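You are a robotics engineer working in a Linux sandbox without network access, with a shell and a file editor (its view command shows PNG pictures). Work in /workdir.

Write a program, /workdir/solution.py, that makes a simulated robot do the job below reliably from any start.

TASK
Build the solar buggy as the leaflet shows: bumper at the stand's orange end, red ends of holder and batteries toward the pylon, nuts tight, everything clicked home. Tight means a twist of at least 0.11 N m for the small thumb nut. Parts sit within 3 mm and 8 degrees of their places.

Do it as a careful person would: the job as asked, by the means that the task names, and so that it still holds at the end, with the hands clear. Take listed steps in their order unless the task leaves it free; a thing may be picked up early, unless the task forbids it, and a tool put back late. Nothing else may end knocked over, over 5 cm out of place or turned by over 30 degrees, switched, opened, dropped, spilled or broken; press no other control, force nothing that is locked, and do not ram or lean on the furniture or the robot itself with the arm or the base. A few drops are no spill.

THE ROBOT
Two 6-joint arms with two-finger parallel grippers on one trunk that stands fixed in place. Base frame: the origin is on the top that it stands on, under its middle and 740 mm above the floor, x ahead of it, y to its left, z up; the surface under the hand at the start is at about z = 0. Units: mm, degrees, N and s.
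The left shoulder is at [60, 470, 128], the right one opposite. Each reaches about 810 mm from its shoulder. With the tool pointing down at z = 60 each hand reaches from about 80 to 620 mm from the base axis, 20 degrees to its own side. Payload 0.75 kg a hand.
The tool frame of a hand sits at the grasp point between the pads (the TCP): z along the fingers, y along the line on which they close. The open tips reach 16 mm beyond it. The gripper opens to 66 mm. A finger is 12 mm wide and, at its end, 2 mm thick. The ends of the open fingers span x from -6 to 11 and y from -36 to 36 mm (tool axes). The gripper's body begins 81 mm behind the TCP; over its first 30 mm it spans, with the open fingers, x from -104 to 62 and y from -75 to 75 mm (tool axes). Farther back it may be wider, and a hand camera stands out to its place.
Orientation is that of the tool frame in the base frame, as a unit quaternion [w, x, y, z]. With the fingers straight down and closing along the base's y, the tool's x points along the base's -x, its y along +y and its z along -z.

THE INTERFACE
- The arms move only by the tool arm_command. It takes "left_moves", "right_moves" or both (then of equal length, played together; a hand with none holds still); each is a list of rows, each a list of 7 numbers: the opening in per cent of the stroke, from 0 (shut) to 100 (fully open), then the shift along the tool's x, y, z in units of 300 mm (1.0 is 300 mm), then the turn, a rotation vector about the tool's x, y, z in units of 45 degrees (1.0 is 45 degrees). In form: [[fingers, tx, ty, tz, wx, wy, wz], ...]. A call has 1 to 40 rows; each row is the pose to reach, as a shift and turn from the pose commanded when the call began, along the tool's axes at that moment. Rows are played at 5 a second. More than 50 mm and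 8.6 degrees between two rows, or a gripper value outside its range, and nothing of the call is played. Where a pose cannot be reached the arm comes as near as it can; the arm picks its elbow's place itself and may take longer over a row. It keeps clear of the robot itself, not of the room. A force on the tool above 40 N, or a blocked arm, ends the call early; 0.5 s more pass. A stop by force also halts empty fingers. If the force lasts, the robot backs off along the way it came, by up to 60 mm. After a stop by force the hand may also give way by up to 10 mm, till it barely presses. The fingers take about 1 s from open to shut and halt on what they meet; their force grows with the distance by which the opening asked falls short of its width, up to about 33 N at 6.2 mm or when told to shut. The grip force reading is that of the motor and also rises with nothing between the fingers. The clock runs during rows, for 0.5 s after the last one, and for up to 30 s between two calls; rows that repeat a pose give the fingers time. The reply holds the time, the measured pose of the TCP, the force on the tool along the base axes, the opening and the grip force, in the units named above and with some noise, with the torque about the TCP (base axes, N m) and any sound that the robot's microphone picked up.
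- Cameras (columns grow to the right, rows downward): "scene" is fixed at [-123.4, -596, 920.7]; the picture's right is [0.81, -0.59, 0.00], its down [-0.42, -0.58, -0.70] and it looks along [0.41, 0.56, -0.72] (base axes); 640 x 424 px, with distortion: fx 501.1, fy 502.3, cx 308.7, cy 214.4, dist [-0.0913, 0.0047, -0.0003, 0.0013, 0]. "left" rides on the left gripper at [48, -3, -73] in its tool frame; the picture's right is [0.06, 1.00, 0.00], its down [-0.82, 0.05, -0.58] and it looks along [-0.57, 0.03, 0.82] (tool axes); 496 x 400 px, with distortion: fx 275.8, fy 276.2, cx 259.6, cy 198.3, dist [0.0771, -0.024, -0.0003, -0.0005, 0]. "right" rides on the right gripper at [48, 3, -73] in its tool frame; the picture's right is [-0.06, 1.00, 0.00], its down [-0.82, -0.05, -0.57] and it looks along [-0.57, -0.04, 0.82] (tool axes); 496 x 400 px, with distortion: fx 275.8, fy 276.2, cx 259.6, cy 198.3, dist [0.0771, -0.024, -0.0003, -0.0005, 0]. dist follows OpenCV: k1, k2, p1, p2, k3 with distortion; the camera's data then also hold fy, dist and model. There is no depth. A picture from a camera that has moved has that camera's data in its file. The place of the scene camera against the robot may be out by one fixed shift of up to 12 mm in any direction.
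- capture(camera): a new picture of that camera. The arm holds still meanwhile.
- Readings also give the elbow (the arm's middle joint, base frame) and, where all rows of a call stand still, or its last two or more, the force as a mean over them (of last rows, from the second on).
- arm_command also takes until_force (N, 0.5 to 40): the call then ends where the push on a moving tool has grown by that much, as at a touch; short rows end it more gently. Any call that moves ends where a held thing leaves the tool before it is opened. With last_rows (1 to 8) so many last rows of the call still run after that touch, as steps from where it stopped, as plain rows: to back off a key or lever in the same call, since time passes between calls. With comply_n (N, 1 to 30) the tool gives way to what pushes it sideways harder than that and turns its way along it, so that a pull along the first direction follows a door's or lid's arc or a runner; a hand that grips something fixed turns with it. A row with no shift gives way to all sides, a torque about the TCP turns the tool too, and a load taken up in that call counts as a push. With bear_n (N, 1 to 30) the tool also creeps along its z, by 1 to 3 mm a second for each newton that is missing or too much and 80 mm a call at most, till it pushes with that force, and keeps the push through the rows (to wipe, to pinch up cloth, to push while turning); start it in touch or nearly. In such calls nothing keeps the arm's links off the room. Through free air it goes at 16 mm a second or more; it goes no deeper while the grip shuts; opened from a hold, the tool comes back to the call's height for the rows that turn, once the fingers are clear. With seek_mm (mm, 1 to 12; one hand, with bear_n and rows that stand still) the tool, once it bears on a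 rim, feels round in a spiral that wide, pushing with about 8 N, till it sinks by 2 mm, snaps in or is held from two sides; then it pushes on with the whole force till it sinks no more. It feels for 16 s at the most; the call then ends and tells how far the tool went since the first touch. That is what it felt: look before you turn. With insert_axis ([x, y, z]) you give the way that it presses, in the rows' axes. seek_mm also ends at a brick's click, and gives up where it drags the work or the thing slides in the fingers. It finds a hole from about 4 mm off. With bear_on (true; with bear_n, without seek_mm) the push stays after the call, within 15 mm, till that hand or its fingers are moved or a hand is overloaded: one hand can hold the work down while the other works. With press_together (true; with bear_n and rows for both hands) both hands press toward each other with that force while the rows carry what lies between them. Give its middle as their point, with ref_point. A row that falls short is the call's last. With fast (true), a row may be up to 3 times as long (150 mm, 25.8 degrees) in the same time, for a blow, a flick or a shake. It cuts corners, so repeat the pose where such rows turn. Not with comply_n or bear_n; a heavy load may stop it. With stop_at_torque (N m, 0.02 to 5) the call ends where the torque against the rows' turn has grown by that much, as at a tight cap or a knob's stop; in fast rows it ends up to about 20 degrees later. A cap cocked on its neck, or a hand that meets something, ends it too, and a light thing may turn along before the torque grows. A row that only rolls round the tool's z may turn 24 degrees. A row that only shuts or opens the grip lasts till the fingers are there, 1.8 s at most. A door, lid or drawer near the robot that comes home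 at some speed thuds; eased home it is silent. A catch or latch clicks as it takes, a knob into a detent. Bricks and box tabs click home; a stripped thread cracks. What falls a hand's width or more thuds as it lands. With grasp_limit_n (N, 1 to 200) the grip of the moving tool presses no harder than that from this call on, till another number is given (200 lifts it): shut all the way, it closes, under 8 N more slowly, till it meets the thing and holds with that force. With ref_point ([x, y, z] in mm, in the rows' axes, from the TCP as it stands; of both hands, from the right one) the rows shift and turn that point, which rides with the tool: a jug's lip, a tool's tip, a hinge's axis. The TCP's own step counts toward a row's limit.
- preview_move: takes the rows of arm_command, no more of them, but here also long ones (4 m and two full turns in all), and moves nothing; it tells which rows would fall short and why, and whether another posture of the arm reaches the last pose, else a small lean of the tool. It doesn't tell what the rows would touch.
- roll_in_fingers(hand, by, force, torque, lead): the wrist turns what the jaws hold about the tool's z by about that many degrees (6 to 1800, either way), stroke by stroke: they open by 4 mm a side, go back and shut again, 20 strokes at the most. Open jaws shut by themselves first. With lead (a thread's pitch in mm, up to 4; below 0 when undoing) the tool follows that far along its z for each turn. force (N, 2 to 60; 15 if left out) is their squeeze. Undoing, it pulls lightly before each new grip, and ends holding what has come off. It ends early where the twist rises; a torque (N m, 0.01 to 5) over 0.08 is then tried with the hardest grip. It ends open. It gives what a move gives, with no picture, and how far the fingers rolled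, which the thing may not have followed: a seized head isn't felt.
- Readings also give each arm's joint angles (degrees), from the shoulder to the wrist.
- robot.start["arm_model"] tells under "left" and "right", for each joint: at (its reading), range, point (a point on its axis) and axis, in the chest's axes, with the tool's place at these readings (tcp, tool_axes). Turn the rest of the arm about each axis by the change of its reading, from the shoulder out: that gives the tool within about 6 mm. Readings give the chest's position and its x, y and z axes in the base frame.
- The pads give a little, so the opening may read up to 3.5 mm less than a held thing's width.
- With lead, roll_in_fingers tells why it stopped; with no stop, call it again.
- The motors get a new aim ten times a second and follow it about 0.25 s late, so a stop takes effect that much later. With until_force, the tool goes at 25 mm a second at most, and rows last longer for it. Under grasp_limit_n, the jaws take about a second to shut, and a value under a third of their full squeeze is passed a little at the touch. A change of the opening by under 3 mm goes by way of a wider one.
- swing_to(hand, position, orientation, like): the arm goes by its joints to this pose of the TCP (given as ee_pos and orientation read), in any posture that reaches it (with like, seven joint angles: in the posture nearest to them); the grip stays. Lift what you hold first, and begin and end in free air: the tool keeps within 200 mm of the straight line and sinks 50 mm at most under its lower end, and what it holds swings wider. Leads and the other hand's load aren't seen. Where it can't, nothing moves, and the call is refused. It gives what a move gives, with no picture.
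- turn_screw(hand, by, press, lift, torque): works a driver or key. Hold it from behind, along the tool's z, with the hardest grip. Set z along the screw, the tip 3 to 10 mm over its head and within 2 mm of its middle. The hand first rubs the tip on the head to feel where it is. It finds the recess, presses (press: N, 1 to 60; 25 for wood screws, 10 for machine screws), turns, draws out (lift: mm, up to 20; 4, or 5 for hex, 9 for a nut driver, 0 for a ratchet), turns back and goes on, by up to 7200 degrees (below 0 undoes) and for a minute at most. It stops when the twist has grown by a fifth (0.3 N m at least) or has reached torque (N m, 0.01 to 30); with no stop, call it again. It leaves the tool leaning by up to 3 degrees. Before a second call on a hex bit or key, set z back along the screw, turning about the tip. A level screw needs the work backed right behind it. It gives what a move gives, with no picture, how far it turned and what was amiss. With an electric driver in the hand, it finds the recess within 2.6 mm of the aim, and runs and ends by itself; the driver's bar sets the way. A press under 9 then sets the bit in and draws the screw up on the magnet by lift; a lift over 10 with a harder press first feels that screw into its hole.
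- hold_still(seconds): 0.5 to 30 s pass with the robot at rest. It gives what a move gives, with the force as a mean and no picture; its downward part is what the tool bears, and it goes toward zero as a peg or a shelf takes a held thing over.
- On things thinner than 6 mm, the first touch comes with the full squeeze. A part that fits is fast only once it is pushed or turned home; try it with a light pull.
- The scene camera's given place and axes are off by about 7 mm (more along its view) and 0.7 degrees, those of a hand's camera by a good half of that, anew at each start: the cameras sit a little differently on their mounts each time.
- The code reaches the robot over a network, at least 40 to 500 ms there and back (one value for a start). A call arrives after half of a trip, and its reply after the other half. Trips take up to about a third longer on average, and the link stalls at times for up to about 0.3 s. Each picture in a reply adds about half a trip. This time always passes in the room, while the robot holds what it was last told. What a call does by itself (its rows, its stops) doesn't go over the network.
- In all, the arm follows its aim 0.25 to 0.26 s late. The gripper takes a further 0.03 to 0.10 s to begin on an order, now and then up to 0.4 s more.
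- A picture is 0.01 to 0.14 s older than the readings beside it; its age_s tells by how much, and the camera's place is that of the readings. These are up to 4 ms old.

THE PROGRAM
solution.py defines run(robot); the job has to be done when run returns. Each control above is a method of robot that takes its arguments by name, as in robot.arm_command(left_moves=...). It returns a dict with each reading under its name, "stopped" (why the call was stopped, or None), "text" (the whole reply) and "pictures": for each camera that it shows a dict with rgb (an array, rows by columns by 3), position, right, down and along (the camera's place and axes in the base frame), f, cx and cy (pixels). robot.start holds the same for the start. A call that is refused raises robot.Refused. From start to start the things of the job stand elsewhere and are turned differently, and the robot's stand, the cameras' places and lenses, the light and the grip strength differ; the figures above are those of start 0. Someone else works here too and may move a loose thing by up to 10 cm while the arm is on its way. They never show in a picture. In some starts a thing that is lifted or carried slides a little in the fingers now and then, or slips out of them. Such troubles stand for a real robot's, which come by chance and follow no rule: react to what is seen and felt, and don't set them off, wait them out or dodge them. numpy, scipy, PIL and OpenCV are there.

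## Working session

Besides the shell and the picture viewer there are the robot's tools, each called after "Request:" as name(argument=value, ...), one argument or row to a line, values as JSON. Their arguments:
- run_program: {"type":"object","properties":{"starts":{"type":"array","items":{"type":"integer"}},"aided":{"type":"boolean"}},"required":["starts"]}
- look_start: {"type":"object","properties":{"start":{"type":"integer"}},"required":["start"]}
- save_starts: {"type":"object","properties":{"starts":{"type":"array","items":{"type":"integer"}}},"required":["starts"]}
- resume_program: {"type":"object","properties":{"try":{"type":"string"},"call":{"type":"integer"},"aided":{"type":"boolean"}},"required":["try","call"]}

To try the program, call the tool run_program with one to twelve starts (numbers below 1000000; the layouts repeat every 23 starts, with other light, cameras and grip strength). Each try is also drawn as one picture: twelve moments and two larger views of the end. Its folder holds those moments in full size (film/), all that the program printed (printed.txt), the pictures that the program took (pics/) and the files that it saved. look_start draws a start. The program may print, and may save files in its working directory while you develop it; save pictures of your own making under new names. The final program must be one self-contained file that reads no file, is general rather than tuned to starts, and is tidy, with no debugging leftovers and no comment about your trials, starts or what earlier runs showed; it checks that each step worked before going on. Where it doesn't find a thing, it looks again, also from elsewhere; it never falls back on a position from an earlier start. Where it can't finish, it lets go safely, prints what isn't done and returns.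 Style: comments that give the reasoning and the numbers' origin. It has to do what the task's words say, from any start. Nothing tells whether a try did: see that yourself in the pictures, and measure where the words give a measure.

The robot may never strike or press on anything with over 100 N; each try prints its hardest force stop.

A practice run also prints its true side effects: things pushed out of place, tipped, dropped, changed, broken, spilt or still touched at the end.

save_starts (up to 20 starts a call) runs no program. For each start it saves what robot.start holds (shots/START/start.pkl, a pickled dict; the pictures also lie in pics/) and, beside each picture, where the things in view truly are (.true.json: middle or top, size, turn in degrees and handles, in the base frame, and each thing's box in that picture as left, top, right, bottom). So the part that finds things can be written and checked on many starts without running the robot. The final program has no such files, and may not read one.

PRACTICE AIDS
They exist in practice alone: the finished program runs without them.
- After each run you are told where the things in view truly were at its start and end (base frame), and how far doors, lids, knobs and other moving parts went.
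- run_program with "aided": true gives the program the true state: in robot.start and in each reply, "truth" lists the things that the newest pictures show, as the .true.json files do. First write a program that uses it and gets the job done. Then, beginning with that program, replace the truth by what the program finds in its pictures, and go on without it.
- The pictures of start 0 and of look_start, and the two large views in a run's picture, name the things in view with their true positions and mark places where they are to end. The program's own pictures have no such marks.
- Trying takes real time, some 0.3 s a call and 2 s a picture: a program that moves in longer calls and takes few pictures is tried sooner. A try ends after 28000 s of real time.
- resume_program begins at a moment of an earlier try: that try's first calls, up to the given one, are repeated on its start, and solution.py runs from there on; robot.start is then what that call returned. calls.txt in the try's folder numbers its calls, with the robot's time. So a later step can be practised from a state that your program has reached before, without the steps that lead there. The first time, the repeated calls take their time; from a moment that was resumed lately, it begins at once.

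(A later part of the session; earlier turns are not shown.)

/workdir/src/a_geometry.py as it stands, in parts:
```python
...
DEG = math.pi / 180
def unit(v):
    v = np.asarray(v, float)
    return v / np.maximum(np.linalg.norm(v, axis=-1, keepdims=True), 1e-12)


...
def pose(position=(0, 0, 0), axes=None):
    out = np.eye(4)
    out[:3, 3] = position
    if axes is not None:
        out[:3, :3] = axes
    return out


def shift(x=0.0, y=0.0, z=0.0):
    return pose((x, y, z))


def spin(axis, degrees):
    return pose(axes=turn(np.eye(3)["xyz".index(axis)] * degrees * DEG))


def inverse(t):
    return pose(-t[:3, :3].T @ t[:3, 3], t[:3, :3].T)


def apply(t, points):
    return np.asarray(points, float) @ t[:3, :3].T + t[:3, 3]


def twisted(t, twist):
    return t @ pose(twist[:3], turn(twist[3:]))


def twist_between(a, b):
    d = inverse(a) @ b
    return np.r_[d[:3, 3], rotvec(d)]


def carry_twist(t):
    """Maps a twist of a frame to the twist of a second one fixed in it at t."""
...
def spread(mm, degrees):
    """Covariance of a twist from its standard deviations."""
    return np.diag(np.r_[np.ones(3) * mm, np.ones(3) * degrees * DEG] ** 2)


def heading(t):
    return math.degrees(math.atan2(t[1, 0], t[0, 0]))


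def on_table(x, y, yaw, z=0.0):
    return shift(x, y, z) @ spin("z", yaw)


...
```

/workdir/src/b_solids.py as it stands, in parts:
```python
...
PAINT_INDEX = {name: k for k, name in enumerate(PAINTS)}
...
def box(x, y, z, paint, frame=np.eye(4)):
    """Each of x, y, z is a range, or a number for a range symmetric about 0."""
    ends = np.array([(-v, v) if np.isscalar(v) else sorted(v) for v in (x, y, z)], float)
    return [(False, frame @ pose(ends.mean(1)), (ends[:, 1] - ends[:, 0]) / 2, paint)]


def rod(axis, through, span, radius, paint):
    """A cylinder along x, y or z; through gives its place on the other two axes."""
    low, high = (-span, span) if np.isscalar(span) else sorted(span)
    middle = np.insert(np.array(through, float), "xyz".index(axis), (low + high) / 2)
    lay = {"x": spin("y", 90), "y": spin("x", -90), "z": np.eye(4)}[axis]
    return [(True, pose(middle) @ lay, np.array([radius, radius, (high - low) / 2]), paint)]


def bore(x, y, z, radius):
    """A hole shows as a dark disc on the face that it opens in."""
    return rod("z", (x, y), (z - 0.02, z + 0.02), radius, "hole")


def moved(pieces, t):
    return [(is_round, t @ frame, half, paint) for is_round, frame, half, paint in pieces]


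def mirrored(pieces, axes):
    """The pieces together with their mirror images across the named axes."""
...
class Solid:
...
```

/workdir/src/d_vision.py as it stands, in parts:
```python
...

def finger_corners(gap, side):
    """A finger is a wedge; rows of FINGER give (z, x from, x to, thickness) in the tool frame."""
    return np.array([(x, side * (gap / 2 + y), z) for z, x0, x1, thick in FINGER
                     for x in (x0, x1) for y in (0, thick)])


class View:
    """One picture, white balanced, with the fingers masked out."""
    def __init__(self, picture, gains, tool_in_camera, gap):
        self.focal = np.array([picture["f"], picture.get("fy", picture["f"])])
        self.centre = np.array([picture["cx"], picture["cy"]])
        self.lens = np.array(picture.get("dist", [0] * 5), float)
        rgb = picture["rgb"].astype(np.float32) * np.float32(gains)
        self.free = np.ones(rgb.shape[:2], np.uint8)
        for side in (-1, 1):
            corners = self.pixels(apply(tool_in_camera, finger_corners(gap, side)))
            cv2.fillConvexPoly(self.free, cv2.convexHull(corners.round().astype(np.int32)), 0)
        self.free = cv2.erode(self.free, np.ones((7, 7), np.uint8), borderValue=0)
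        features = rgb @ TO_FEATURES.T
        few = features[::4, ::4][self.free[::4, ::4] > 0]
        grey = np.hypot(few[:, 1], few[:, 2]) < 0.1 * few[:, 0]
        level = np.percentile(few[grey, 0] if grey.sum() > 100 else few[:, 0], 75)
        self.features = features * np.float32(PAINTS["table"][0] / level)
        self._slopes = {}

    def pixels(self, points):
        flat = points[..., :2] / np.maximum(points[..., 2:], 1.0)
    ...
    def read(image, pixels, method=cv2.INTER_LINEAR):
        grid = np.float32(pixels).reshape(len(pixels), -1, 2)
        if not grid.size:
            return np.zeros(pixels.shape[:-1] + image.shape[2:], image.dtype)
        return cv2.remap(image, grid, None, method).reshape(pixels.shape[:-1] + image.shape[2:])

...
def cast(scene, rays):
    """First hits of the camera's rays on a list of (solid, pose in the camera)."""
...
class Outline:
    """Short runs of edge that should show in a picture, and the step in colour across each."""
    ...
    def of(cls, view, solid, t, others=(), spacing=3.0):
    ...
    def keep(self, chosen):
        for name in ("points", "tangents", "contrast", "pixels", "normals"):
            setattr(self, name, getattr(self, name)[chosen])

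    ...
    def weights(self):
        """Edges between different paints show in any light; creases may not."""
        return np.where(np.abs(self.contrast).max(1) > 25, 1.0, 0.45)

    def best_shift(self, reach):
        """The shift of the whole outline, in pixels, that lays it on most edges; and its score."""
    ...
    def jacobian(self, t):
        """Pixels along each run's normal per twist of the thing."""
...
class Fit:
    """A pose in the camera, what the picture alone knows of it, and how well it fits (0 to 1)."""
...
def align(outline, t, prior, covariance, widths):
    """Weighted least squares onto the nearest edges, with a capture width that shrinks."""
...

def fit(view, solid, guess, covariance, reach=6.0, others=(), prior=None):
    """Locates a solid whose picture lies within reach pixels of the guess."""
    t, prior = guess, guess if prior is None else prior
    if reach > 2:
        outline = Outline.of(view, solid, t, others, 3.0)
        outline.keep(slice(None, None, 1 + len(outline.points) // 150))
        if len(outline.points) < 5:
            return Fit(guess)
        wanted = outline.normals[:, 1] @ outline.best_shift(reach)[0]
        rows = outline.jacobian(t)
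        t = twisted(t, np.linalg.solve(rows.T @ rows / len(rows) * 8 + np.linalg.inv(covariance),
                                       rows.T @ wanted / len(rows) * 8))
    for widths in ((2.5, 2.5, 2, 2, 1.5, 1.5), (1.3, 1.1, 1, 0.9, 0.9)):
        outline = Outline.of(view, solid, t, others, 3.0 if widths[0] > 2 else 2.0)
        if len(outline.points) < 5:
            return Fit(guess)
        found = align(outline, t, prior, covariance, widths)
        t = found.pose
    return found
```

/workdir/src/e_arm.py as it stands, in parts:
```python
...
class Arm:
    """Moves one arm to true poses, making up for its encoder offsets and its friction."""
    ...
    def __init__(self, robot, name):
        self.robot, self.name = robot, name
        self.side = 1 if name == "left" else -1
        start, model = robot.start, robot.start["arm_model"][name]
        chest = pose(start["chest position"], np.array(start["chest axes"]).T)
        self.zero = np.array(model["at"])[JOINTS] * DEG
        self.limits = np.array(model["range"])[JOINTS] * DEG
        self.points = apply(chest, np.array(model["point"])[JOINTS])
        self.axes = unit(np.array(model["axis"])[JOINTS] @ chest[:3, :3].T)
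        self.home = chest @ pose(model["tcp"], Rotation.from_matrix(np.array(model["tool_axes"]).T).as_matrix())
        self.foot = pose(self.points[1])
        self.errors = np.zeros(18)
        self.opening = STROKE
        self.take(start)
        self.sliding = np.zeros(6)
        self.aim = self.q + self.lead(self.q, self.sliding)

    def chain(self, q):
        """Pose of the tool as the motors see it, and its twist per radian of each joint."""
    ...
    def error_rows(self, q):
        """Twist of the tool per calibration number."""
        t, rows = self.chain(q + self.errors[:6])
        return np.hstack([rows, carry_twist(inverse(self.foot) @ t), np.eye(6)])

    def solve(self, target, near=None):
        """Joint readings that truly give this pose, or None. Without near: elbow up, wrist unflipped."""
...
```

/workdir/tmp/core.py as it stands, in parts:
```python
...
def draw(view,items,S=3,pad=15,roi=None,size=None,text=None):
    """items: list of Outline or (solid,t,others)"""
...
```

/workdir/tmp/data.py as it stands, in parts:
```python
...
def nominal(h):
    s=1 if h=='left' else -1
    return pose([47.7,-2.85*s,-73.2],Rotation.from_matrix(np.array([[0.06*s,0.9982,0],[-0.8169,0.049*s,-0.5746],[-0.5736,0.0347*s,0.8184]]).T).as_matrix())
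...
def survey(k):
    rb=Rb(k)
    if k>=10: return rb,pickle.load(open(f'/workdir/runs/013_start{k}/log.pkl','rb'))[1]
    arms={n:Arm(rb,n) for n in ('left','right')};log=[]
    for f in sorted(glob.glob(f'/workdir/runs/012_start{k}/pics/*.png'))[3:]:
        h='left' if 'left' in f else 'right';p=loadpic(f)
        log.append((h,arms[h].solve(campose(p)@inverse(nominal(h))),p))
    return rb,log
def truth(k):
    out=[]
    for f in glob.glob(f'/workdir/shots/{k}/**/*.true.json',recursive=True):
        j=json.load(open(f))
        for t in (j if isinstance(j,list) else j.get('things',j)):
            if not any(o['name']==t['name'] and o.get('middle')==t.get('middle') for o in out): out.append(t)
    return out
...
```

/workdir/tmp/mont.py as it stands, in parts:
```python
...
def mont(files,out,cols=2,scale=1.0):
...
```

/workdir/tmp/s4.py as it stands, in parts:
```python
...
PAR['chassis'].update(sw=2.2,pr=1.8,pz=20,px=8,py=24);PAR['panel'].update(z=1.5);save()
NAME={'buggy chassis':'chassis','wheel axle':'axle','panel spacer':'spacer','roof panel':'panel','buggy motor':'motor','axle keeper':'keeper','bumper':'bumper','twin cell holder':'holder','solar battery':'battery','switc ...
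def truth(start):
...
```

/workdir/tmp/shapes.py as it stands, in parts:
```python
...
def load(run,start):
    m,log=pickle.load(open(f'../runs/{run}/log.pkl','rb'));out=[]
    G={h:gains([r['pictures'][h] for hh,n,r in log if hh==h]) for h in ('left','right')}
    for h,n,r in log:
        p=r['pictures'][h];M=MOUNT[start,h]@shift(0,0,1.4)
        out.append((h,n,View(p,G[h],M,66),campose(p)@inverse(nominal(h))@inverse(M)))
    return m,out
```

```bash
cd /workdir && cat > src/c_parts.py <<'E'


# --------------------------------------------------------------------- parts
# Sizes in mm, measured from close pictures of the kit. Each part's origin is the
# middle of its underside, with x toward the bumper once it is built in.

# A finger is a wedge: rows of (z, x from, x to, thickness) in the tool frame.
FINGER = [(16, -4.8, 5.2, 2), (-20, -17.7, 14.3, 17.5), (-48, -28.7, 27.3, 23), (-66, -33.7, 31.3, 24)]


class Kind:
    """key: the paint that it is found by; symmetry: the least turn that leaves it the same (0: any)."""

    def __init__(self, name, pieces, key, symmetry, count=1, rest=0.0):
        self.name, self.solid, self.key = name, Solid(pieces), key
        self.symmetry, self.count, self.rest = symmetry, count, rest


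def pocket(x, half_x, half_y, top):
    walls = mirrored(box((half_x - 2.2, half_x), half_y, (DECK, top), "teal"), "x")
    return moved(walls + mirrored(box(half_x - 2.2, (half_y - 2.2, half_y), (DECK, top), "teal"), "y"), shift(x))


DECK = 3.0
FRONT_AXLE, REAR_AXLE, BUMPER_PEGS, SWITCH_POCKET, PYLON_POCKET, BAY = 85.5, -96.4, 107.4, 60.1, -68.2, -2.5
POST, POST_TOP, STAND_TOP = 42.0, 55.0, 19.8

AXLE_BLOCKS = (mirrored(box((2.8, 11.9), (20, 28), (DECK, 16), "teal"), "xy")
               + rod("z", (8, 24), (16, 20), 1.8, "teal") + rod("z", (-8, -24), (16, 20), 1.8, "teal"))
CHASSIS = Kind("chassis", (
    box(116, 29, (0, DECK), "teal") + box((100.3, 114.3), 28, (DECK, DECK + 0.04), "orange")
    + mirrored(rod("z", (BUMPER_PEGS, 16), (DECK, 11.4), 2.2, "teal") + box((BAY - 36.2, BAY + 36.2), (26.4, 29), (DECK, 10), "teal")
               + box((-55.8, 51.7), (8.8, 11.3), (DECK, DECK + 0.04), "orange"), "y")
    + moved(AXLE_BLOCKS, shift(FRONT_AXLE)) + moved(AXLE_BLOCKS, shift(REAR_AXLE))
    + pocket(SWITCH_POCKET, 8.3, 13.5, 6.8) + pocket(PYLON_POCKET, 12.3, 14.7, 9.5)
    + moved(mirrored(rod("z", (20, 0), (DECK, 9.6), 2.2, "teal") + rod("z", (POST, 0), (DECK, 40.6), 2.5, "teal")
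                     + rod("z", (POST, 0), (40.6, POST_TOP), 2.5, "steel"), "x"), shift(BAY))), "teal", 360)


def stand_end(sign, paint):
    return (box((sign * 117.3, sign * 119.4), 32.2, (STAND_TOP, 26.2), paint)
            + mirrored(box((sign * 60, sign * 117.3), (30.1, 32.2), (STAND_TOP, 26.2), paint), "y")
            + box((sign * 119.2, sign * 132.1), 7.6, (0, 2), "steel"))


STAND = Kind("stand", box((-119.2, 90.8), 32.2, (0, STAND_TOP), "wood") + box((90.8, 119.2), 32.2, (0, STAND_TOP), "orange")
             + stand_end(1, "orange") + stand_end(-1, "grey"), "wood", 360)
AXLE = Kind("axle", moved(rod("y", (0, 0), 19.5, 5.1, "yellow") + rod("y", (0, 0), 37.3, 1.8, "steel") + mirrored(
    rod("y", (0, 0), (37.3, 47.3), 21.7, "black") + rod("y", (0, 0), (37.25, 47.35), 15.7, "yellow"), "y"),
    shift(z=21.7)), "yellow", 180, count=2)
KEEPER = Kind("keeper", box(12, 28, (0, 10), "blue") + bore(8, 24, 10, 2.1) + bore(-8, -24, 10, 2.1), "blue", 180, count=2)
BUMPER = Kind("bumper", box(7, 28, (0, 14), "orange") + mirrored(bore(0, 16, 14, 2.6), "y"), "orange", 180)
SWITCH = Kind("switch", box(6, 11, (0, 15.5), "black") + box(4.3, 7.2, (15.5, 18), "red"), "red", 180)
HOLDER = Kind("holder", (
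    box(29.6, 25, (0, 1.8), "black") + mirrored(box((13.1, 29.4), 7.5, (1.8, 8.5), "black") + bore(20, 0, 8.5, 2.8), "x")
    + mirrored(box((13, 26.6), (22.9, 25), (1.8, 8.6), "black"), "xy")
    + mirrored(box((26.6, 29.6), (7.5, 22.5), (1.8, 17.3), "black") + box((-29.4, -26.6), (7.5, 22.5), (1.8, 17.5), "red")
               + box((-22.2, -13.8), (13.8, 16.2), (1.8, 1.84), "white") + box((-19.2, -16.8), (10.8, 19.2), (1.8, 1.84), "white"), "y")),
    "black", 360)
BATTERY = Kind("battery", rod("x", (0, 7.1), (-15, 25), 7.1, "green") + rod("x", (0, 7.1), (-24, -15), 7.1, "red"), "green", 360, count=2)
SPACER = Kind("spacer", rod("z", (0, 0), (0, 36), 7, "pink") + bore(0, 0, 36, 2.9), "pink", 0, count=2)
PANEL = Kind("panel", (
    box(52, 28, (0, 2), "black") + mirrored(bore(POST, 0, 2, 3), "x") + box(33.5, 25, (2, 2.02), "cell")
    + mirrored(box((7.9, 9.1), (1, 24), (2, 2.06), "white") + box((25, 26.2), (1, 24), (2, 2.06), "white"), "xy")),
    "cell", 180, rest=12.0)
NUT = Kind("nut", rod("z", (0, 0), (0, 11), 10.5, "orange") + bore(0, 0, 11, 2.8), "orange", 0, count=2)
PYLON = Kind("pylon", (
    box(9.4, 12.4, (0, 6.5), "white") + box(6.8, 8, (6.5, 59.3), "white") + box(15.8, 13.8, (59.3, 61), "white")
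    + mirrored(box((6.5, 15.8), (10.6, 13.8), (61, 67), "white") + box((13.4, 15.8), (5.5, 10.6), (61, 67), "white"), "xy")),
    "white", 180)


def motor_body(span, paint):
    return box(span, 6, (0, 15), paint) + mirrored(rod("x", (2.5, 7.5), span, 7.5, paint), "y")


MOTOR = Kind("motor", (
    motor_body((-10.9, 9.9), "slate") + motor_body((9.9, 15.4), "black") + rod("x", (0, 7.5), (-16, -10.9), 2.8, "brass")
    + rod("x", (0, 7.5), (-23, -16), 1, "white") + mirrored(box((-2, 5), (1.7, 3.7), (15, 15.04), "hole"), "y")), "slate", 360)
CLIP = Kind("clip", box(6.3, 14.1, (17, 19), "yellow") + mirrored(box(6.3, (10.5, 14.1), (0, 17), "yellow"), "y"), "yellow", 180)
PROPELLER = Kind("propeller", rod("z", (0, 0), (0, 14), 8, "purple") + [
    piece for k in range(4) for piece in moved(rod("z", (22, 0), (4, 5), 13, "purple"), spin("z", 90 * k))], "purple", 90)

PARTS = [CHASSIS, AXLE, KEEPER, BUMPER, SWITCH, HOLDER, BATTERY, SPACER, PANEL, NUT, PYLON, MOTOR, CLIP, PROPELLER]
E
python3 - <<'E'
s=open('/workdir/src/d_vision.py').read()
s=s.replace('''    """A finger is a wedge; rows of FINGER give (z, x from, x to, thickness) in the tool frame."""
''','')
s=s.replace('''        self.free = np.ones(rgb.shape[:2], np.uint8)
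        for side in (-1, 1):
''','''        self.free = np.ones(rgb.shape[:2], np.uint8)
        for side in (-1, 1) if gap is not None else ():
''')
s+='''

def fit_from_afar(view, solid, guess, covariance, reach):
    """For large things with many look-alike edges: the strong ones are matched first."""
    def strong_edges(t):
        outline = Outline.of(view, solid, t)
        outline.keep(outline.weights() > 0.9)
        outline.keep(slice(None, None, 1 + len(outline.points) // 150))
        return outline
    outline = strong_edges(guess)
    if len(outline.points) < 10:
        return Fit(guess)
    t = align(outline, slid(outline, guess, covariance, reach), guess, covariance, (7, 7, 6, 5, 4, 3)).pose
    return fit(view, solid, t, covariance, 0, prior=guess)


def finger_outline(view, gap, tool_in_camera):
    """The edges of both fingers that stand against the background: outer, tip and inner."""
    points, tangents = [], []
    for side in (-1, 1):
        for a, b, runs in (((12.2, 17.0, -19), (5.4, 2.4, 15), 10), ((4.2, 0, 16), (-3.8, 0, 16), 3),
                           ((-5.5, 0.2, 14), (-21.0, 4.5, -29), 14)):
            a, b = ((np.array(p) + [0, gap / 2, 0]) * [1, side, 1] for p in (a, b))
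            points.append(a + (np.arange(3 * runs) + 0.5)[:, None] / (3 * runs) * (b - a))
            tangents.append(np.tile(unit(b - a) * side, (3 * runs, 1)))
    points, tangents = (np.concatenate(v).reshape(-1, 3, 3) for v in (points, tangents))
    return Outline(view, points, tangents, np.tile([-100.0, 0, 0], (len(points), 1)), tool_in_camera)


def calibrate_camera(pictures, given_mount, gap):
    """White balance from the grey table, and the camera's true place on the hand from the fingers."""
    colours = np.concatenate([p["rgb"][:140:3, ::3].reshape(-1, 3) for p in pictures]).astype(float) + 1
    colours = colours[colours.mean(1) > np.percentile(colours.mean(1), 30)]
    gains = 1 / np.median(colours / colours.mean(1)[:, None], 0)
    # Only the fingers stay in place from picture to picture, so only they stay sharp.
    blend = dict(pictures[0], rgb=np.percentile([p["rgb"] for p in pictures], 70, axis=0))
    view, given = View(blend, gains, None, None), inverse(given_mount)
    fits = []
    for depth in (-12, -8, -4, 0, 4, 8, 12):
        t = shift(z=depth) @ given
        outline = finger_outline(view, gap, t)
        t = shift(*outline.best_shift(30)[0] * t[2, 3] / view.focal) @ t
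        for widths in ((6, 6, 5, 4, 3), (2, 1.5, 1, 1, 0.9)):
            found = align(outline, t, given, spread(6, 0.3), widths)
            t = found.pose
        fits.append(found)
    best = max(fits, key=lambda f: f.quality)
    return gains, inverse(best.pose), best.quality
'''
old=s[s.index("        wanted = outline.normals[:, 1] @ outline.best_shift(reach)[0]"):s.index("    for widths in ((2.5, 2.5")]
s=s.replace(old,"        t = slid(outline, t, covariance, reach)\n")
s=s.replace('''def fit(view, solid''','''def slid(outline, t, covariance, reach):
    """The likeliest change of pose that slides the outline onto the most edges within reach pixels."""
    wanted = outline.normals[:, 1] @ outline.best_shift(reach)[0]
    rows = outline.jacobian(t)
    weighted = rows.T * 8 / len(rows)
    return twisted(t, np.linalg.solve(weighted @ rows + np.linalg.inv(covariance), weighted @ wanted))


def fit(view, solid''')
open('/workdir/src/d_vision.py','w').write(s)
E
cd tmp; sed -i 's/^core.FINGER=.*//' shapes.py; cat > c1.py <<'E'
from data import *
old=pickle.load(open('mounts.pkl','rb'));out={};ims=[]
for k in range(20):
    rb,log=survey(k)
    for h in ('left','right'):
        t0=time.time();P=[p for hh,q,p in log if hh==h]
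        g,M,ql=calibrate_camera(P,nominal(h),66);out[k,h]=g,M
        d=twist_between(inverse(M),old[k,h]@shift(1.7,0,1.4))
        print(k,h,g,round(ql,2),M[:3,3]-nominal(h)[:3,3],d[:3],round(time.time()-t0,1)) if k<4 or ql<.9 or abs(d[:3]).max()>.7 else 0
pickle.dump(out,open('cams.pkl','wb'))
E
python3 c1.py
```

```text
0 left [1.   0.98 1.02] 0.15 [17.58  7.33 -4.47] [22.39  4.16 -9.61] 0.2
0 right [0.98 0.98 1.03] 0.06 [-2.09  8.48  2.32] [-3.35  6.65  3.69] 0.2
1 left [1.08 0.99 0.94] 0.11 [-8.12  0.68  9.16] [-11.22   0.    14.05] 0.2
1 right [1.04 1.   0.96] 0.09 [-6.59  0.38 13.45] [-11.25  -1.1   22.98] 0.2
2 left [1.03 0.97 1.01] 0.15 [11.56 -4.72 -5.48] [19.26 -0.71 -6.42] 0.2
2 right [0.98 0.97 1.04] 0.06 [  2.69  -5.69 -11.93] [  3.73 -12.06 -13.2 ] 0.2
3 left [1.06 0.98 0.96] 0.13 [12.6   0.25  0.48] [17.59  2.77  1.1 ] 0.2
3 right [1.07 0.97 0.96] 0.11 [  3.76   2.89 -21.21] [  3.57   0.85 -16.62] 0.2
4 left [1.05 0.98 0.97] 0.12 [18.1  -2.39 -1.75] [19.63 -0.82 -2.93] 0.2
4 right [1.06 0.98 0.97] 0.1 [15.73  2.8   2.92] [13.01  3.33  7.46] 0.2
5 left [1.01 0.99 1.  ] 0.15 [16.54 -4.38 -5.23] [18.57 -4.96 -2.88] 0.2
5 right [1.03 0.99 0.98] 0.07 [14.63  6.77 -5.67] [19.06  0.91 -2.69] 0.2
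6 left [0.99 0.99 1.02] 0.1 [ -3.75   3.58 -10.39] [-3.77  6.66 -4.11] 0.2
6 right [1.02 0.98 1.  ] 0.13 [16.93  0.76  1.07] [17.28  0.13  1.38] 0.2
7 left [1.02 0.98 1.  ] 0.13 [13.99  0.41 -7.68] [ 19.35   5.43 -11.5 ] 0.1
7 right [1.08 0.97 0.96] 0.07 [-12.11   6.22   7.05] [-12.05   9.27   7.28] 0.2
8 left [0.97 0.98 1.05] 0.16 [13.06 -0.88 -0.47] [16.95 -2.74 -2.79] 0.2
8 right [0.98 0.98 1.05] 0.14 [15.35  0.84 -8.18] [21.16 -0.1  -7.87] 0.2
9 left [1.08 0.97 0.95] 0.12 [16.63 -2.4  -6.11] [19.64  2.56 -7.3 ] 0.2
9 right [1.   0.98 1.02] 0.08 [13.11 -3.64 -2.06] [  8.63 -10.92   5.83] 0.2
10 left [1.05 0.97 0.99] 0.1 [-6.15 10.06  5.8 ] [-8.98  8.21 12.55] 0.2
10 right [1.   0.97 1.03] 0.09 [12.63  1.67 -0.36] [17.32 -2.3  -0.17] 0.2
11 left [1.01 0.99 1.01] 0.16 [7.87 4.79 4.75] [15.41  0.69  6.35] 0.2
11 right [1.01 0.99 1.  ] 0.07 [13.96 -1.36  7.16] [16.84 -1.84  5.01] 0.2
12 left [0.99 0.99 1.02] 0.18 [10.56 -5.27 -5.99] [14.02 -4.73 -8.21] 0.2
12 right [1.   0.99 1.02] 0.11 [ 2.02  6.08 15.67] [ 3.65  7.65 20.14] 0.2
13 left [1.06 0.99 0.96] 0.15 [16.25  0.31 -1.06] [18.67  0.96  1.22] 0.2
13 right [1.03 0.96 1.01] 0.1 [15.48 -5.85 -5.99] [12.27 -4.   -3.97] 0.2
14 left [0.99 0.97 1.04] 0.22 [18.83 -3.64 -9.77] [22.83 -3.81 -7.33] 0.2
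14 right [1.02 0.97 1.01] 0.09 [ 21.21   2.23 -13.99] [22.1   0.74 -9.7 ] 0.2
15 left [1.   0.98 1.02] 0.15 [ 7.71  0.45 10.92] [ 9.9   0.21 18.16] 0.2
15 right [0.97 0.98 1.05] 0.07 [13.08  1.56  7.12] [15.33  0.16  2.96] 0.2
16 left [1.   0.99 1.02] 0.22 [11.01 -4.41 -2.68] [18.18 -4.53 -1.97] 0.2
16 right [1.01 0.98 1.01] 0.1 [ -0.23  10.73 -13.64] [  3.13  13.83 -21.32] 0.1
17 left [1.05 0.97 0.98] 0.15 [  4.68  10.56 -18.35] [ -0.62   8.97 -15.82] 0.2
17 right [0.99 0.98 1.03] 0.1 [16.25 -3.92  5.15] [17.71 -0.82  3.33] 0.2
18 left [1.01 0.98 1.01] 0.14 [18.92  0.76 -0.7 ] [16.11 -0.48  6.6 ] 0.2
18 right [1.06 0.98 0.96] 0.11 [10.94  0.82  9.29] [15.75  1.6   5.06] 0.2
19 left [1.01 0.98 1.  ] 0.13 [-8.47 10.02  6.54] [-12.65  11.67  11.64] 0.2
19 right [0.98 0.98 1.04] 0.08 [18.23  7.18 -6.51] [20.91  0.55 -9.08] 0.2
```

```bash
cd /workdir && python3 - <<'E'
s=open('/workdir/src/d_vision.py').read()
s=s.replace('''(((12.2, 17.0, -19), (5.4, 2.4, 15), 10), ((4.2, 0, 16), (-3.8, 0, 16), 3),
                           ((-5.5, 0.2, 14), (-21.0, 4.5, -29), 14)):''','''(((13.9, 17.0, -19), (7.1, 2.4, 15), 10), ((5.9, 0, 16), (-2.1, 0, 16), 3),
                           ((-3.8, 0.2, 14), (-19.3, 4.5, -29), 14)):''').replace("[-100.0, 0, 0]","[100.0, 0, 0]")
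open('/workdir/src/d_vision.py','w').write(s)
s=open('/workdir/src/c_parts.py').read()
s=s.replace("[(16, -4.8, 5.2, 2), (-20, -17.7, 14.3, 17.5), (-48, -28.7, 27.3, 23), (-66, -33.7, 31.3, 24)]","[(16, -3.1, 6.9, 2), (-20, -16, 16, 17.5), (-48, -27, 29, 23), (-66, -32, 33, 24)]")
open('/workdir/src/c_parts.py','w').write(s)
E
cd tmp; sed -i 's/shift(1.7,0,1.4)/shift(0,0,1.4)/;s/k<4 or ql<.9/k<2 or ql<.85/' c1.py; python3 c1.py
```

```text
0 left [1.   0.98 1.02] 0.99 [-3.7   4.14  4.9 ] [0.02 0.04 0.13] 0.2
0 right [0.98 0.98 1.03] 0.99 [ 2.78  1.99 -1.43] [-0.01  0.03  0.04] 0.2
1 left [1.08 0.99 0.94] 0.99 [ 4.84  0.15 -4.82] [-0.   -0.05  0.03] 0.2
1 right [1.04 1.   0.96] 0.97 [-0.87 -3.76  5.79] [-6.7  -5.07 15.67] 0.2
3 left [1.06 0.98 0.96] 0.97 [-5.85  0.65  7.3 ] [-2.5   2.88  7.97] 0.2
9 left [1.08 0.97 0.95] 0.95 [-5.39 -1.76  9.96] [-3.99  3.44  8.81] 0.2
9 right [1.   0.98 1.02] 0.99 [-0.5   2.97  5.26] [-6.33 -5.13 13.28] 0.2
```

```bash
cd /workdir/tmp; cat > c2.py <<'E'
from data import *
old=pickle.load(open('mounts.pkl','rb'));C=pickle.load(open('cams.pkl','rb'));ims=[]
for k,h in ((1,'right'),(9,'right'),(3,'left')):
    rb,log=survey(k);P=[p for hh,q,p in log if hh==h];g,M=C[k,h]
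    for p in (rb.start['pictures'][h],dict(P[0],rgb=np.percentile([p["rgb"] for p in P], 70, axis=0))):
        v=View(p,g,None,None);ims.append(draw(v,[finger_outline(v,66,inverse(M)),finger_outline(v,66,old[k,h]@shift(0,0,1.4))],1.5,roi=(0,80,496,400)))
mont(ims,'m.png',2)
E
python3 c2.py
```

```text
(no output)
```

View /workdir/tmp/m.png

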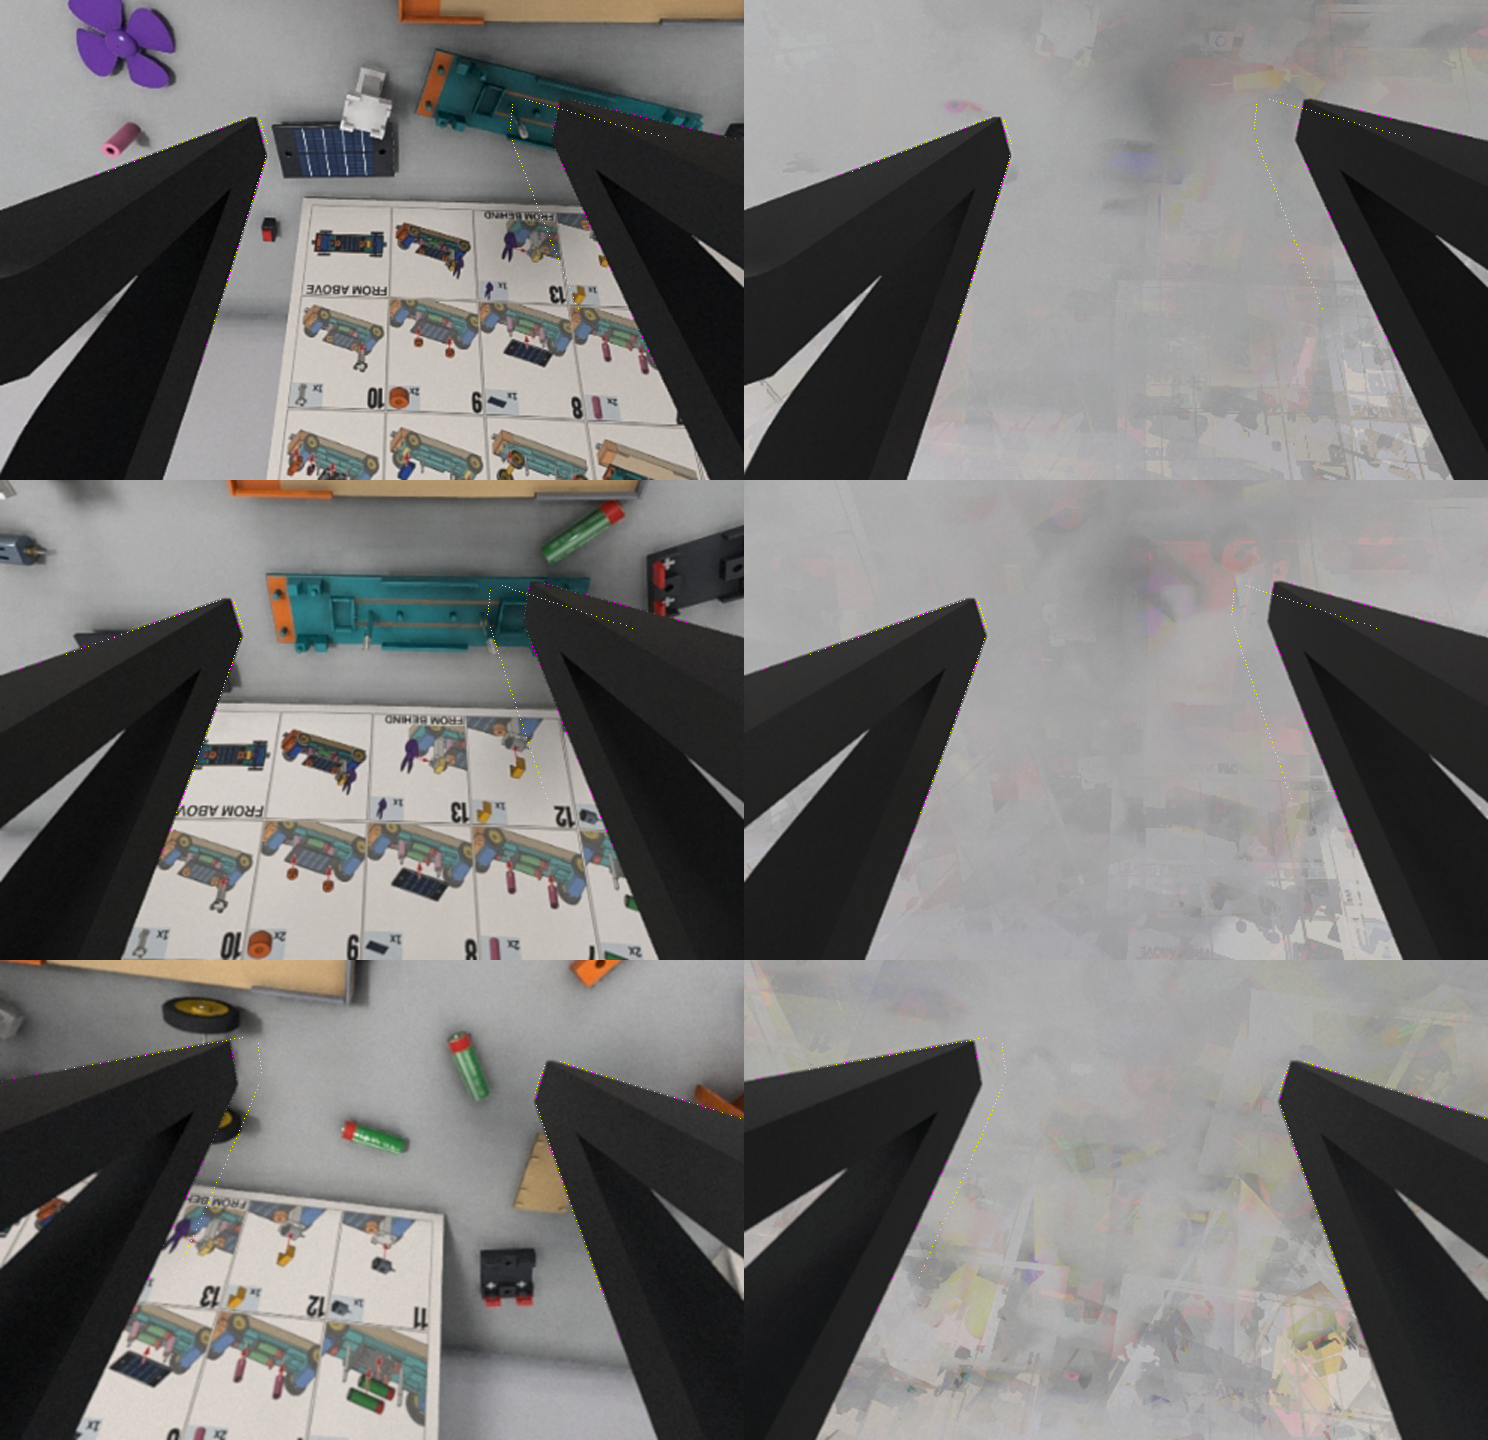

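```bash
cd /workdir && python3 - <<'E'
s=open('/workdir/src/d_vision.py').read()
s=s.replace('''        self._slopes = {}

''','''        self._slopes, self._colours = {}, None

    def matches(self, paint):
        """Mask of the pixels that could show this paint."""
        if self._colours is None:
            light, a, b = cv2.split(cv2.GaussianBlur(self.features, (0, 0), 0.7))
            self._colours = np.degrees(np.arctan2(b, a)), np.hypot(a, b) / (light + 12), light
        hue, vividness, light = self._colours
        (hue_from, hue_to), (dull, vivid), (dark, bright) = COLOUR_RANGES[paint]
        return (((hue - hue_from) % 360 <= hue_to - hue_from) & (vividness >= dull) & (vividness <= vivid)
                & (light >= dark) & (light <= bright) & (self.free > 0))

''',1)
s=s.replace('''def finger_corners(''','''# Ranges of hue (degrees), vividness and brightness that the paints took in many lights.
COLOUR_RANGES = {
    "teal": ((190, 230), (0.25, 2), (20, 220)), "wood": ((55, 85), (0.13, 0.45), (90, 300)),
}


def finger_corners(''')
open('/workdir/src/d_vision.py','w').write(s)
s=open('/workdir/src/e_arm.py').read()
s=s.replace('''        self.sliding = np.zeros(6)
''','''        given = start["pictures"][name]
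        axes = Rotation.from_matrix(np.array([given["right"], given["down"], given["along"]], float).T).as_matrix()
        self.mount, self.gains = inverse(self.chain(self.q)[0]) @ pose(given["position"], axes), np.ones(3)
        self.sliding = np.zeros(6)
''')
open('/workdir/src/e_arm.py','w').write(s)
E
cat > src/f_world.py <<'E'


# --------------------------------------------------------------------- world
# Where things lie and how the arms are out of true is worked out together, from
# all pictures that show things at rest.

FLAT = [0, 1, 5]  # the parts of a twist that are free on the table: x, y and heading
SHOT_SPREAD = spread(1.0, 0.3)  # what is left of an arm's error once it is calibrated


class Thing:
    def __init__(self, kind, t):
        self.kind, self.pose = kind, t


class Shot:
    """A hand camera's picture, with the joint angles that it was taken at."""

    def __init__(self, arm, q, gap, picture):
        self.arm, self.q = arm, q
        self.view = View(picture, arm.gains, inverse(arm.mount), gap)
        self.twist = np.zeros(6)
        self.sightings = []

    def tool(self):
        return twisted(self.arm.tool(self.q), self.twist)

    def camera(self):
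        return self.tool() @ self.arm.mount

    def on_plane(self, pixels, z):
        """Where the pixels' rays meet the level plane at z, and the area there that each covers."""
        camera, rays = self.camera(), self.view.rays(pixels)
        down = np.maximum(-(rays @ camera[2, :3]), 0.05)
        reach = (camera[2, 3] - z) / down
        return apply(camera, rays * reach[:, None]), (reach / self.view.focal[0]) ** 2 * rays[:, 2] ** 3 / down

    def window(self, solid, t, margin=3, most=900):
        """An even sample of the free pixels around a solid."""
        corners = self.view.pixels(apply(t, solid.corners))
        low = np.maximum(corners.min(0) - margin, 0).astype(int)
        high = np.minimum(corners.max(0) + margin, self.view.free.shape[::-1]).astype(int)
        step = max(1, math.ceil(math.sqrt(np.prod(np.maximum(high - low, 0)) / most)))
        v, u = (k.ravel() for k in np.mgrid[low[1]:max(high[1], low[1]):step, low[0]:max(high[0], low[0]):step])
        free = self.view.free[v, u] > 0
        return u[free], v[free]


def matched_symmetry(kind, t, reference):
    """Of the poses that look like t, the one nearest the reference."""
    off = heading(inverse(t) @ reference)
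    return t @ spin("z", round(off / kind.symmetry) * kind.symmetry if kind.symmetry else off)


def key_face(kind):
    """Middle and area of the key paint as seen from straight above."""
    solid, step = kind.solid, max(0.5, kind.solid.radius / 40)
    x, y = np.meshgrid(*(np.arange(solid.low[k] + step / 2, solid.high[k], step) for k in (0, 1)))
    eye = np.array([0, 0, 5000.0])
    rays = unit(np.c_[x.ravel(), y.ravel(), 0 * x.ravel()] - eye)
    depth, paint, _ = solid.cast(eye, rays)
    keyed = np.isfinite(depth) & (paint == PAINT_INDEX[kind.key])
    return (eye + rays[keyed] * depth[keyed, None]).mean(0), keyed.sum() * step ** 2


def guesses(shot, kind, ignored=None, within=None):
    """For each patch of the kind's key paint: poses on the table that would cover it, best first."""
    mask = shot.view.matches(kind.key)
    if ignored is not None:
        mask = mask & ~ignored
    joined = cv2.morphologyEx(mask.astype(np.uint8), cv2.MORPH_CLOSE, np.ones((3, 3), np.uint8))
    count, labels, stats, _ = cv2.connectedComponentsWithStats(joined)
    middle, area = KEY_FACES[kind]
    to_camera = inverse(shot.camera())
    for label in range(1, count):
        if stats[label, 4] < 8:
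            continue
        v, u = np.nonzero(labels == label)
        thinning = 1 + len(u) // 500
        points, cover = shot.on_plane(np.c_[u, v][::thinning], kind.rest + middle[2])
        centre = cover @ points / cover.sum()
        if not 0.3 < cover.sum() * thinning / area < 3 + 60 * kind.solid.high[2] / area or not (within or on_the_table)(centre):
            continue
        if kind.solid.radius > 50:
            x, y = np.linalg.eigh(np.cov(points[:, :2].T, aweights=cover))[1][:, 1]
            yaws = math.degrees(math.atan2(y, x)) + np.arange(0, kind.symmetry, 90 if kind is AXLE else 180)
        else:
            yaws = np.arange(0, kind.symmetry or 1, 18)
        found = []
        for yaw in yaws:
            t = on_table(*centre[:2], yaw, kind.rest) @ shift(-middle[0], -middle[1])
            overlap = 0
            for _ in range(4 if kind.solid.radius > 100 else 2):
                u, v = shot.window(kind.solid, to_camera @ t, 6, 500)
                seen = labels[v, u] == label
                depth, paint, _, _ = cast([(kind.solid, to_camera @ t)], shot.view.rays(np.c_[u, v]))
                drawn = np.isfinite(depth) & (paint == PAINT_INDEX[kind.key])
                if not drawn.any():
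                    break
                overlap = (drawn & mask[v, u]).sum() / (drawn | seen).sum()
                there, cover = shot.on_plane(np.c_[u, v][drawn], centre[2])
                t = shift(*centre - cover @ there / cover.sum()) @ t
            found.append((overlap, t))
        yield sorted(found, key=lambda pair: -pair[0])


def on_the_table(point):
    """The part of the table that the arms can reach."""
    return 30 < point[0] < 740 and abs(point[1]) < 620


KEY_FACES = {kind: key_face(kind) for kind in PARTS + [STAND]}


def adjust(arms, shots, rounds=4):
    """Least squares over the arms' errors, the sighted things' places and each picture's own small error."""
    shots = [shot for shot in shots if shot.sightings]
    things = list(dict.fromkeys(thing for shot in shots for thing, _ in shot.sightings))
    first_thing = 18 * len(arms)
    size = first_thing + 3 * len(things)
    for round_number in range(rounds):
        stiffness = np.r_[np.tile(Arm.ERROR_SIZES ** -2.0, len(arms)), np.tile([1e-4, 1e-4, 1.0], len(things))]
        normal, pull = np.diag(stiffness), np.zeros(size)
        pull[:first_thing] = -stiffness[:first_thing] * np.concatenate([arm.errors for arm in arms])
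        eliminated = []
        for shot in shots:
            tool, arm_rows = shot.tool(), shot.arm.error_rows(shot.q)
            own = np.linalg.inv(SHOT_SPREAD)
            own_pull, mixed = -own @ shot.twist, np.zeros((6, size))
            for thing, found in shot.sightings:
                expected = inverse(tool @ shot.arm.mount) @ thing.pose
                seen = matched_symmetry(thing.kind, found.pose, expected)
                change = carry_twist(inverse(found.pose) @ seen)
                weight = np.linalg.inv(change @ np.linalg.inv(found.information + 1e-6 * np.eye(6)) @ change.T + spread(0.15, 0.1))
                miss = twist_between(expected, seen)
                if round_number:
                    weight /= 1 + miss @ weight @ miss / 12
                by_tool, rows = -carry_twist(inverse(tool) @ thing.pose), np.zeros((6, size))
                rows[:, 18 * arms.index(shot.arm):][:, :18] = by_tool @ arm_rows
                rows[:, first_thing + 3 * things.index(thing):][:, :3] = np.eye(6)[:, FLAT]
                normal += rows.T @ weight @ rows
                pull += rows.T @ weight @ miss
                own += by_tool.T @ weight @ by_tool
                own_pull += by_tool.T @ weight @ miss
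                mixed += by_tool.T @ weight @ rows
            eliminated.append(np.linalg.solve(own, np.c_[own_pull, mixed]))
            pull -= mixed.T @ eliminated[-1][:, 0]
            normal -= mixed.T @ eliminated[-1][:, 1:]
        step = np.linalg.solve(normal, pull)
        for k, arm in enumerate(arms):
            arm.errors = arm.errors + step[18 * k:][:18]
        for k, thing in enumerate(things):
            x, y, yaw = step[first_thing + 3 * k:][:3]
            thing.pose = thing.pose @ on_table(x, y, yaw / DEG)
        for shot, solved in zip(shots, eliminated):
            shot.twist = shot.twist + solved[:, 0] - solved[:, 1:] @ step
    return np.linalg.inv(normal)
E
cd tmp; cat > w1.py <<'E'
from data import *
C=pickle.load(open('cams.pkl','rb'))
def setup(k):
    rb,log=survey(k);arms=[Arm(rb,n) for n in ('left','right')];A={a.name:a for a in arms}
    for a in arms: a.gains,a.mount=C[k,a.name]
    return arms,[Shot(A[h],q,66,p) for h,q,p in log]
if __name__=='__main__':
  for k in map(int,sys.argv[1:]):
    arms,shots=setup(k);t0=time.time();ims=[]
    for i,s in enumerate(shots):
        items=[];txt=''
        for kind in (STAND,CHASSIS):
            for g in guesses(s,kind):
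                if g[0][0]<.45: continue
                cam=s.camera();f=max((fit_from_afar(s.view,kind.solid,inverse(cam)@t,spread(10,3),12) for o,t in g),key=lambda f:f.quality)
                W=cam@f.pose;items.append((kind.solid,f.pose));txt+=f' {g[0][0]:.2f}/{f.quality:.2f}/{f.runs}'
                print(i,kind.name,round(g[0][0],2),round(f.quality,2),f.runs,W[:3,3],round(heading(W)))
        ims.append(draw(s.view,items,.75,roi=(0,0,496,400),text=f'{i}'+txt))
    print(time.time()-t0);mont(ims,'m.png',5)
E
python3 w1.py 1
```

```text
1 chassis 0.74 0.61 133 [427.6   10.41  -4.68] -104
2 stand 0.92 0.91 123 [323.82 -17.54   7.85] -89
3 chassis 0.82 0.76 223 [441.38  -4.5   12.1 ] -102
6 stand 0.85 0.64 102 [326.97 -66.17  -3.03] -90
6 chassis 0.81 0.7 459 [444.28  -7.03  15.62] -102
7 stand 0.92 0.76 270 [326.1  -17.76   9.19] -89
7 chassis 0.9 0.71 551 [438.91   1.01   6.67] -102
8 stand 0.86 0.85 237 [322.31 -12.15   2.33] -89
9 stand 0.94 0.78 179 [324.56 -13.56   4.71] -89
10 stand 0.8 0.81 91 [327.75 -26.61  -3.18] -89
12 chassis 0.75 0.67 237 [452.28 -26.27 -12.45] -108
13 stand 0.82 0.82 124 [340.92 -15.12   0.16] -95
14 chassis 0.74 0.77 252 [459.44   5.16   6.07] -108
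17 stand 0.9 0.72 215 [352.97   9.18   5.91] -95
17 chassis 0.88 0.61 447 [470.56  13.14  10.25] -108
18 stand 0.94 0.8 309 [340.    -3.44   4.59] -95
18 chassis 0.9 0.77 524 [454.49   2.53   3.38] -108
19 stand 0.69 0.49 201 [345.28  -2.95 -27.1 ] -95
20 stand 0.97 0.85 260 [332.89 -12.53   2.  ] -95
1.5889859199523926
```

```bash
cd /workdir/tmp; sed -i "s/o.get('middle')==t.get('middle')/o['centre']==t['centre']/" data.py; cat >> data.py <<'E'
NAMES={'buggy chassis':'chassis','wheel axle':'axle','panel spacer':'spacer','roof panel':'panel','buggy motor':'motor','axle keeper':'keeper','bumper':'bumper','twin cell holder':'holder','solar battery':'battery','switch block':'switch','small thumb nut':'nut','motor pylon':'pylon','saddle clip':'clip'}
KINDS={k.name:k for k in PARTS+[STAND]}
def truepose(t):
    k=KINDS[NAMES[t['name']]];yaw=t['yaw']+{'motor':90}.get(k.name,0)
    T=on_table(*t['centre'][:2],yaw,k.rest)
    return k,(T@shift(3.8) if k.name=='motor' else T)
E
cat > w2.py <<'E'
from w1 import *
def stage1(arms,shots):
    things=[]
    for kind in (STAND,CHASSIS):
        F=[]
        for s in shots:
            for g in guesses(s,kind):
                if g[0][0]<.55: continue
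                f=max((fit_from_afar(s.view,kind.solid,inverse(s.camera())@t,spread(10,3),12) for o,t in g),key=lambda f:f.quality)
                if f.quality>.55: F.append((s,f))
        s,f=max(F,key=lambda x:x[1].quality**3*x[1].runs);W=s.camera()@f.pose;th=Thing(kind,on_table(W[0,3],W[1,3],heading(W)));things.append(th)
        for s,f in F:
            d=twist_between(th.pose,s.camera()@f.pose)
            if np.linalg.norm(d[:3])<90 and abs(d[5])<25*DEG: s.sightings.append((th,f))
    adjust(arms,shots,6)
    return things
def resight(shots,things,reach,cov):
    for s in shots:
        s.sightings=[];cam=inverse(s.camera());scene=[(t.kind.solid,cam@t.pose) for t in things]
        for i,t in enumerate(things):
            g=scene[i][1];p=apply(g,t.kind.solid.middle);px=s.view.pixels(p)
            if p[2]<50 or np.linalg.norm(p)>560 or not(-40<px[0]<540 and -40<px[1]<440):continue
            f=fit(s.view,t.kind.solid,g,cov,reach,scene[:i]+scene[i+1:])
            if f.quality>.5 and f.runs>=(60 if t.kind.solid.radius>100 else 10): s.sightings.append((t,f))
if __name__=='__main__':
  out={};E=[]
  for k in range(20):
    arms,shots=setup(k);t0=time.time();things=stage1(arms,shots)
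    resight(shots,things,5,spread(3,1));adjust(arms,shots)
    TR=[truepose(t) for t in truth(k) if t['name']!='buggy chassis'];things+=[Thing(*x) for x in TR]
    c=[truepose(t)[1] for t in truth(k) if t['name']=='buggy chassis'][0];e1=things[1].pose[:2,3]-c[:2,3]
    for r,cv in ((9,spread(4,1)),(4,spread(2,.7))):
        resight(shots,things,r,cv);adjust(arms,shots)
    e=np.array([t.pose[:2,3]-x[1][:2,3] for t,x in zip(things[2:],TR)]);tw=np.array([s.twist for s in shots]);E+=[a.errors for a in arms]
    print(k,'stand',things[0].pose[:2,3].round(),round(heading(things[0].pose)),'ch',e1,'err mean',e.mean(0),'sd',e.std(0),'tw',tw[:,:3].std(0),np.degrees(tw[:,3:].std(0)),sum(len(s.sightings) for s in shots),round(time.time()-t0))
    out[k]=[a.errors for a in arms],[s.twist for s in shots],[(t.kind.name,t.pose) for t in things],[[(things.index(t),f.pose,f.quality,f.runs) for t,f in s.sightings] for s in shots]
  E=np.array(E);E[:,[0,1,2,3,4,5,9,10,11,15,16,17]]/=DEG;print(E.mean(0));print(E.std(0))
  pickle.dump(out,open('cal.pkl','wb'))
E
python3 w2.py
```

```text
0 stand [334. -12.] -90 ch [ 0.34 -1.05] err mean [-0.59 -2.09] sd [1.3  1.09] tw [0.3  0.54 0.48] [0.07 0.1  0.07] 126 4
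1 stand [337. -10.] -90 ch [1.3  0.44] err mean [2.43 0.04] sd [0.83 0.63] tw [0.46 0.54 0.55] [0.09 0.1  0.09] 125 4
2 stand [288. -10.] -90 ch [2.95 0.98] err mean [3.02 0.78] sd [1.5  1.11] tw [0.45 0.41 0.46] [0.11 0.08 0.1 ] 125 5
3 stand [338. -65.] -90 ch [ 3.71 -3.32] err mean [ 3.63 -4.48] sd [1.41 0.91] tw [0.67 0.65 0.55] [0.13 0.13 0.06] 119 4
4 stand [343. -59.] -90 ch [7.99 2.21] err mean [8.14 1.48] sd [0.85 1.03] tw [0.46 0.7  0.52] [0.1  0.08 0.1 ] 125 4
5 stand [337.  37.] -90 ch [ 1.09 -2.97] err mean [ 2.01 -2.25] sd [0.44 0.83] tw [0.46 0.41 0.49] [0.1  0.07 0.08] 127 4
6 stand [ 282. -107.] -90 ch [-1.86  5.59] err mean [-2.73  3.21] sd [0.8  0.98] tw [0.6  0.42 0.53] [0.11 0.1  0.11] 116 4
7 stand [335.  43.] -90 ch [-1.47  2.84] err mean [0.12 3.28] sd [1.41 1.14] tw [0.4  0.47 0.38] [0.12 0.09 0.1 ] 122 4
8 stand [ 290. -112.] -90 ch [ 5.71 -3.34] err mean [ 4.79 -2.26] sd [1.21 1.2 ] tw [0.44 0.49 0.46] [0.1  0.08 0.07] 118 4
9 stand [337. -11.] -90 ch [ 1.33 -0.89] err mean [ 2.06 -1.34] sd [1.72 1.03] tw [0.43 0.44 0.43] [0.11 0.08 0.09] 136 5
10 stand [286.  43.] -89 ch [-0.25  4.29] err mean [1.56 3.41] sd [2.19 1.22] tw [0.56 0.49 0.51] [0.06 0.07 0.08] 133 5
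11 stand [339. -12.] -90 ch [ 3.99 -1.13] err mean [ 4.13 -1.77] sd [0.94 0.71] tw [0.41 0.57 0.49] [0.12 0.1  0.08] 131 4
12 stand [336.  -9.] -90 ch [0.73 0.62] err mean [0.73 0.97] sd [0.77 0.6 ] tw [0.49 0.47 0.49] [0.1  0.09 0.1 ] 121 4
13 stand [284. -61.] -90 ch [-1.1  -2.59] err mean [-0.59 -1.02] sd [1.6  0.75] tw [0.47 0.35 0.43] [0.1  0.08 0.08] 120 4
14 stand [284.  38.] -91 ch [-1.54 -2.16] err mean [-0.52 -1.8 ] sd [2.7  1.35] tw [0.49 0.48 0.48] [0.11 0.14 0.17] 121 4
15 stand [335. -58.] -89 ch [-1.49  4.4 ] err mean [-0.21  1.51] sd [3.18 1.74] tw [0.46 0.49 0.44] [0.12 0.09 0.08] 123 4
16 stand [293. -61.] -90 ch [ 7.32 -0.31] err mean [ 8.43 -0.74] sd [1.54 0.98] tw [0.71 0.73 0.85] [0.11 0.12 0.09] 133 4
17 stand [332. -63.] -90 ch [-2.88 -3.46] err mean [-1.65 -3.05] sd [1.95 1.11] tw [0.44 0.56 0.46] [0.08 0.1  0.08] 130 4
18 stand [340. -65.] -91 ch [ 5.25 -6.95] err mean [ 5.4  -5.53] sd [4.13 2.11] tw [0.58 0.54 0.44] [0.13 0.09 0.07] 127 4
19 stand [345.  40.] -90 ch [9.99 0.04] err mean [10.33 -0.17] sd [0.77 0.65] tw [0.33 0.52 0.47] [0.12 0.13 0.1 ] 128 4
[-0.04  0.29 -0.43  0.07 -0.37 -0.14 -0.01  0.    0.77  0.1   0.07 -0.    1.09  0.31  0.05  0.05 -0.03 -0.  ]
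[0.64 0.28 0.34 1.9  1.33 2.81 0.19 1.66 0.53 0.16 0.2  0.   0.25 0.25 0.11 0.11 0.08 0.03]
```

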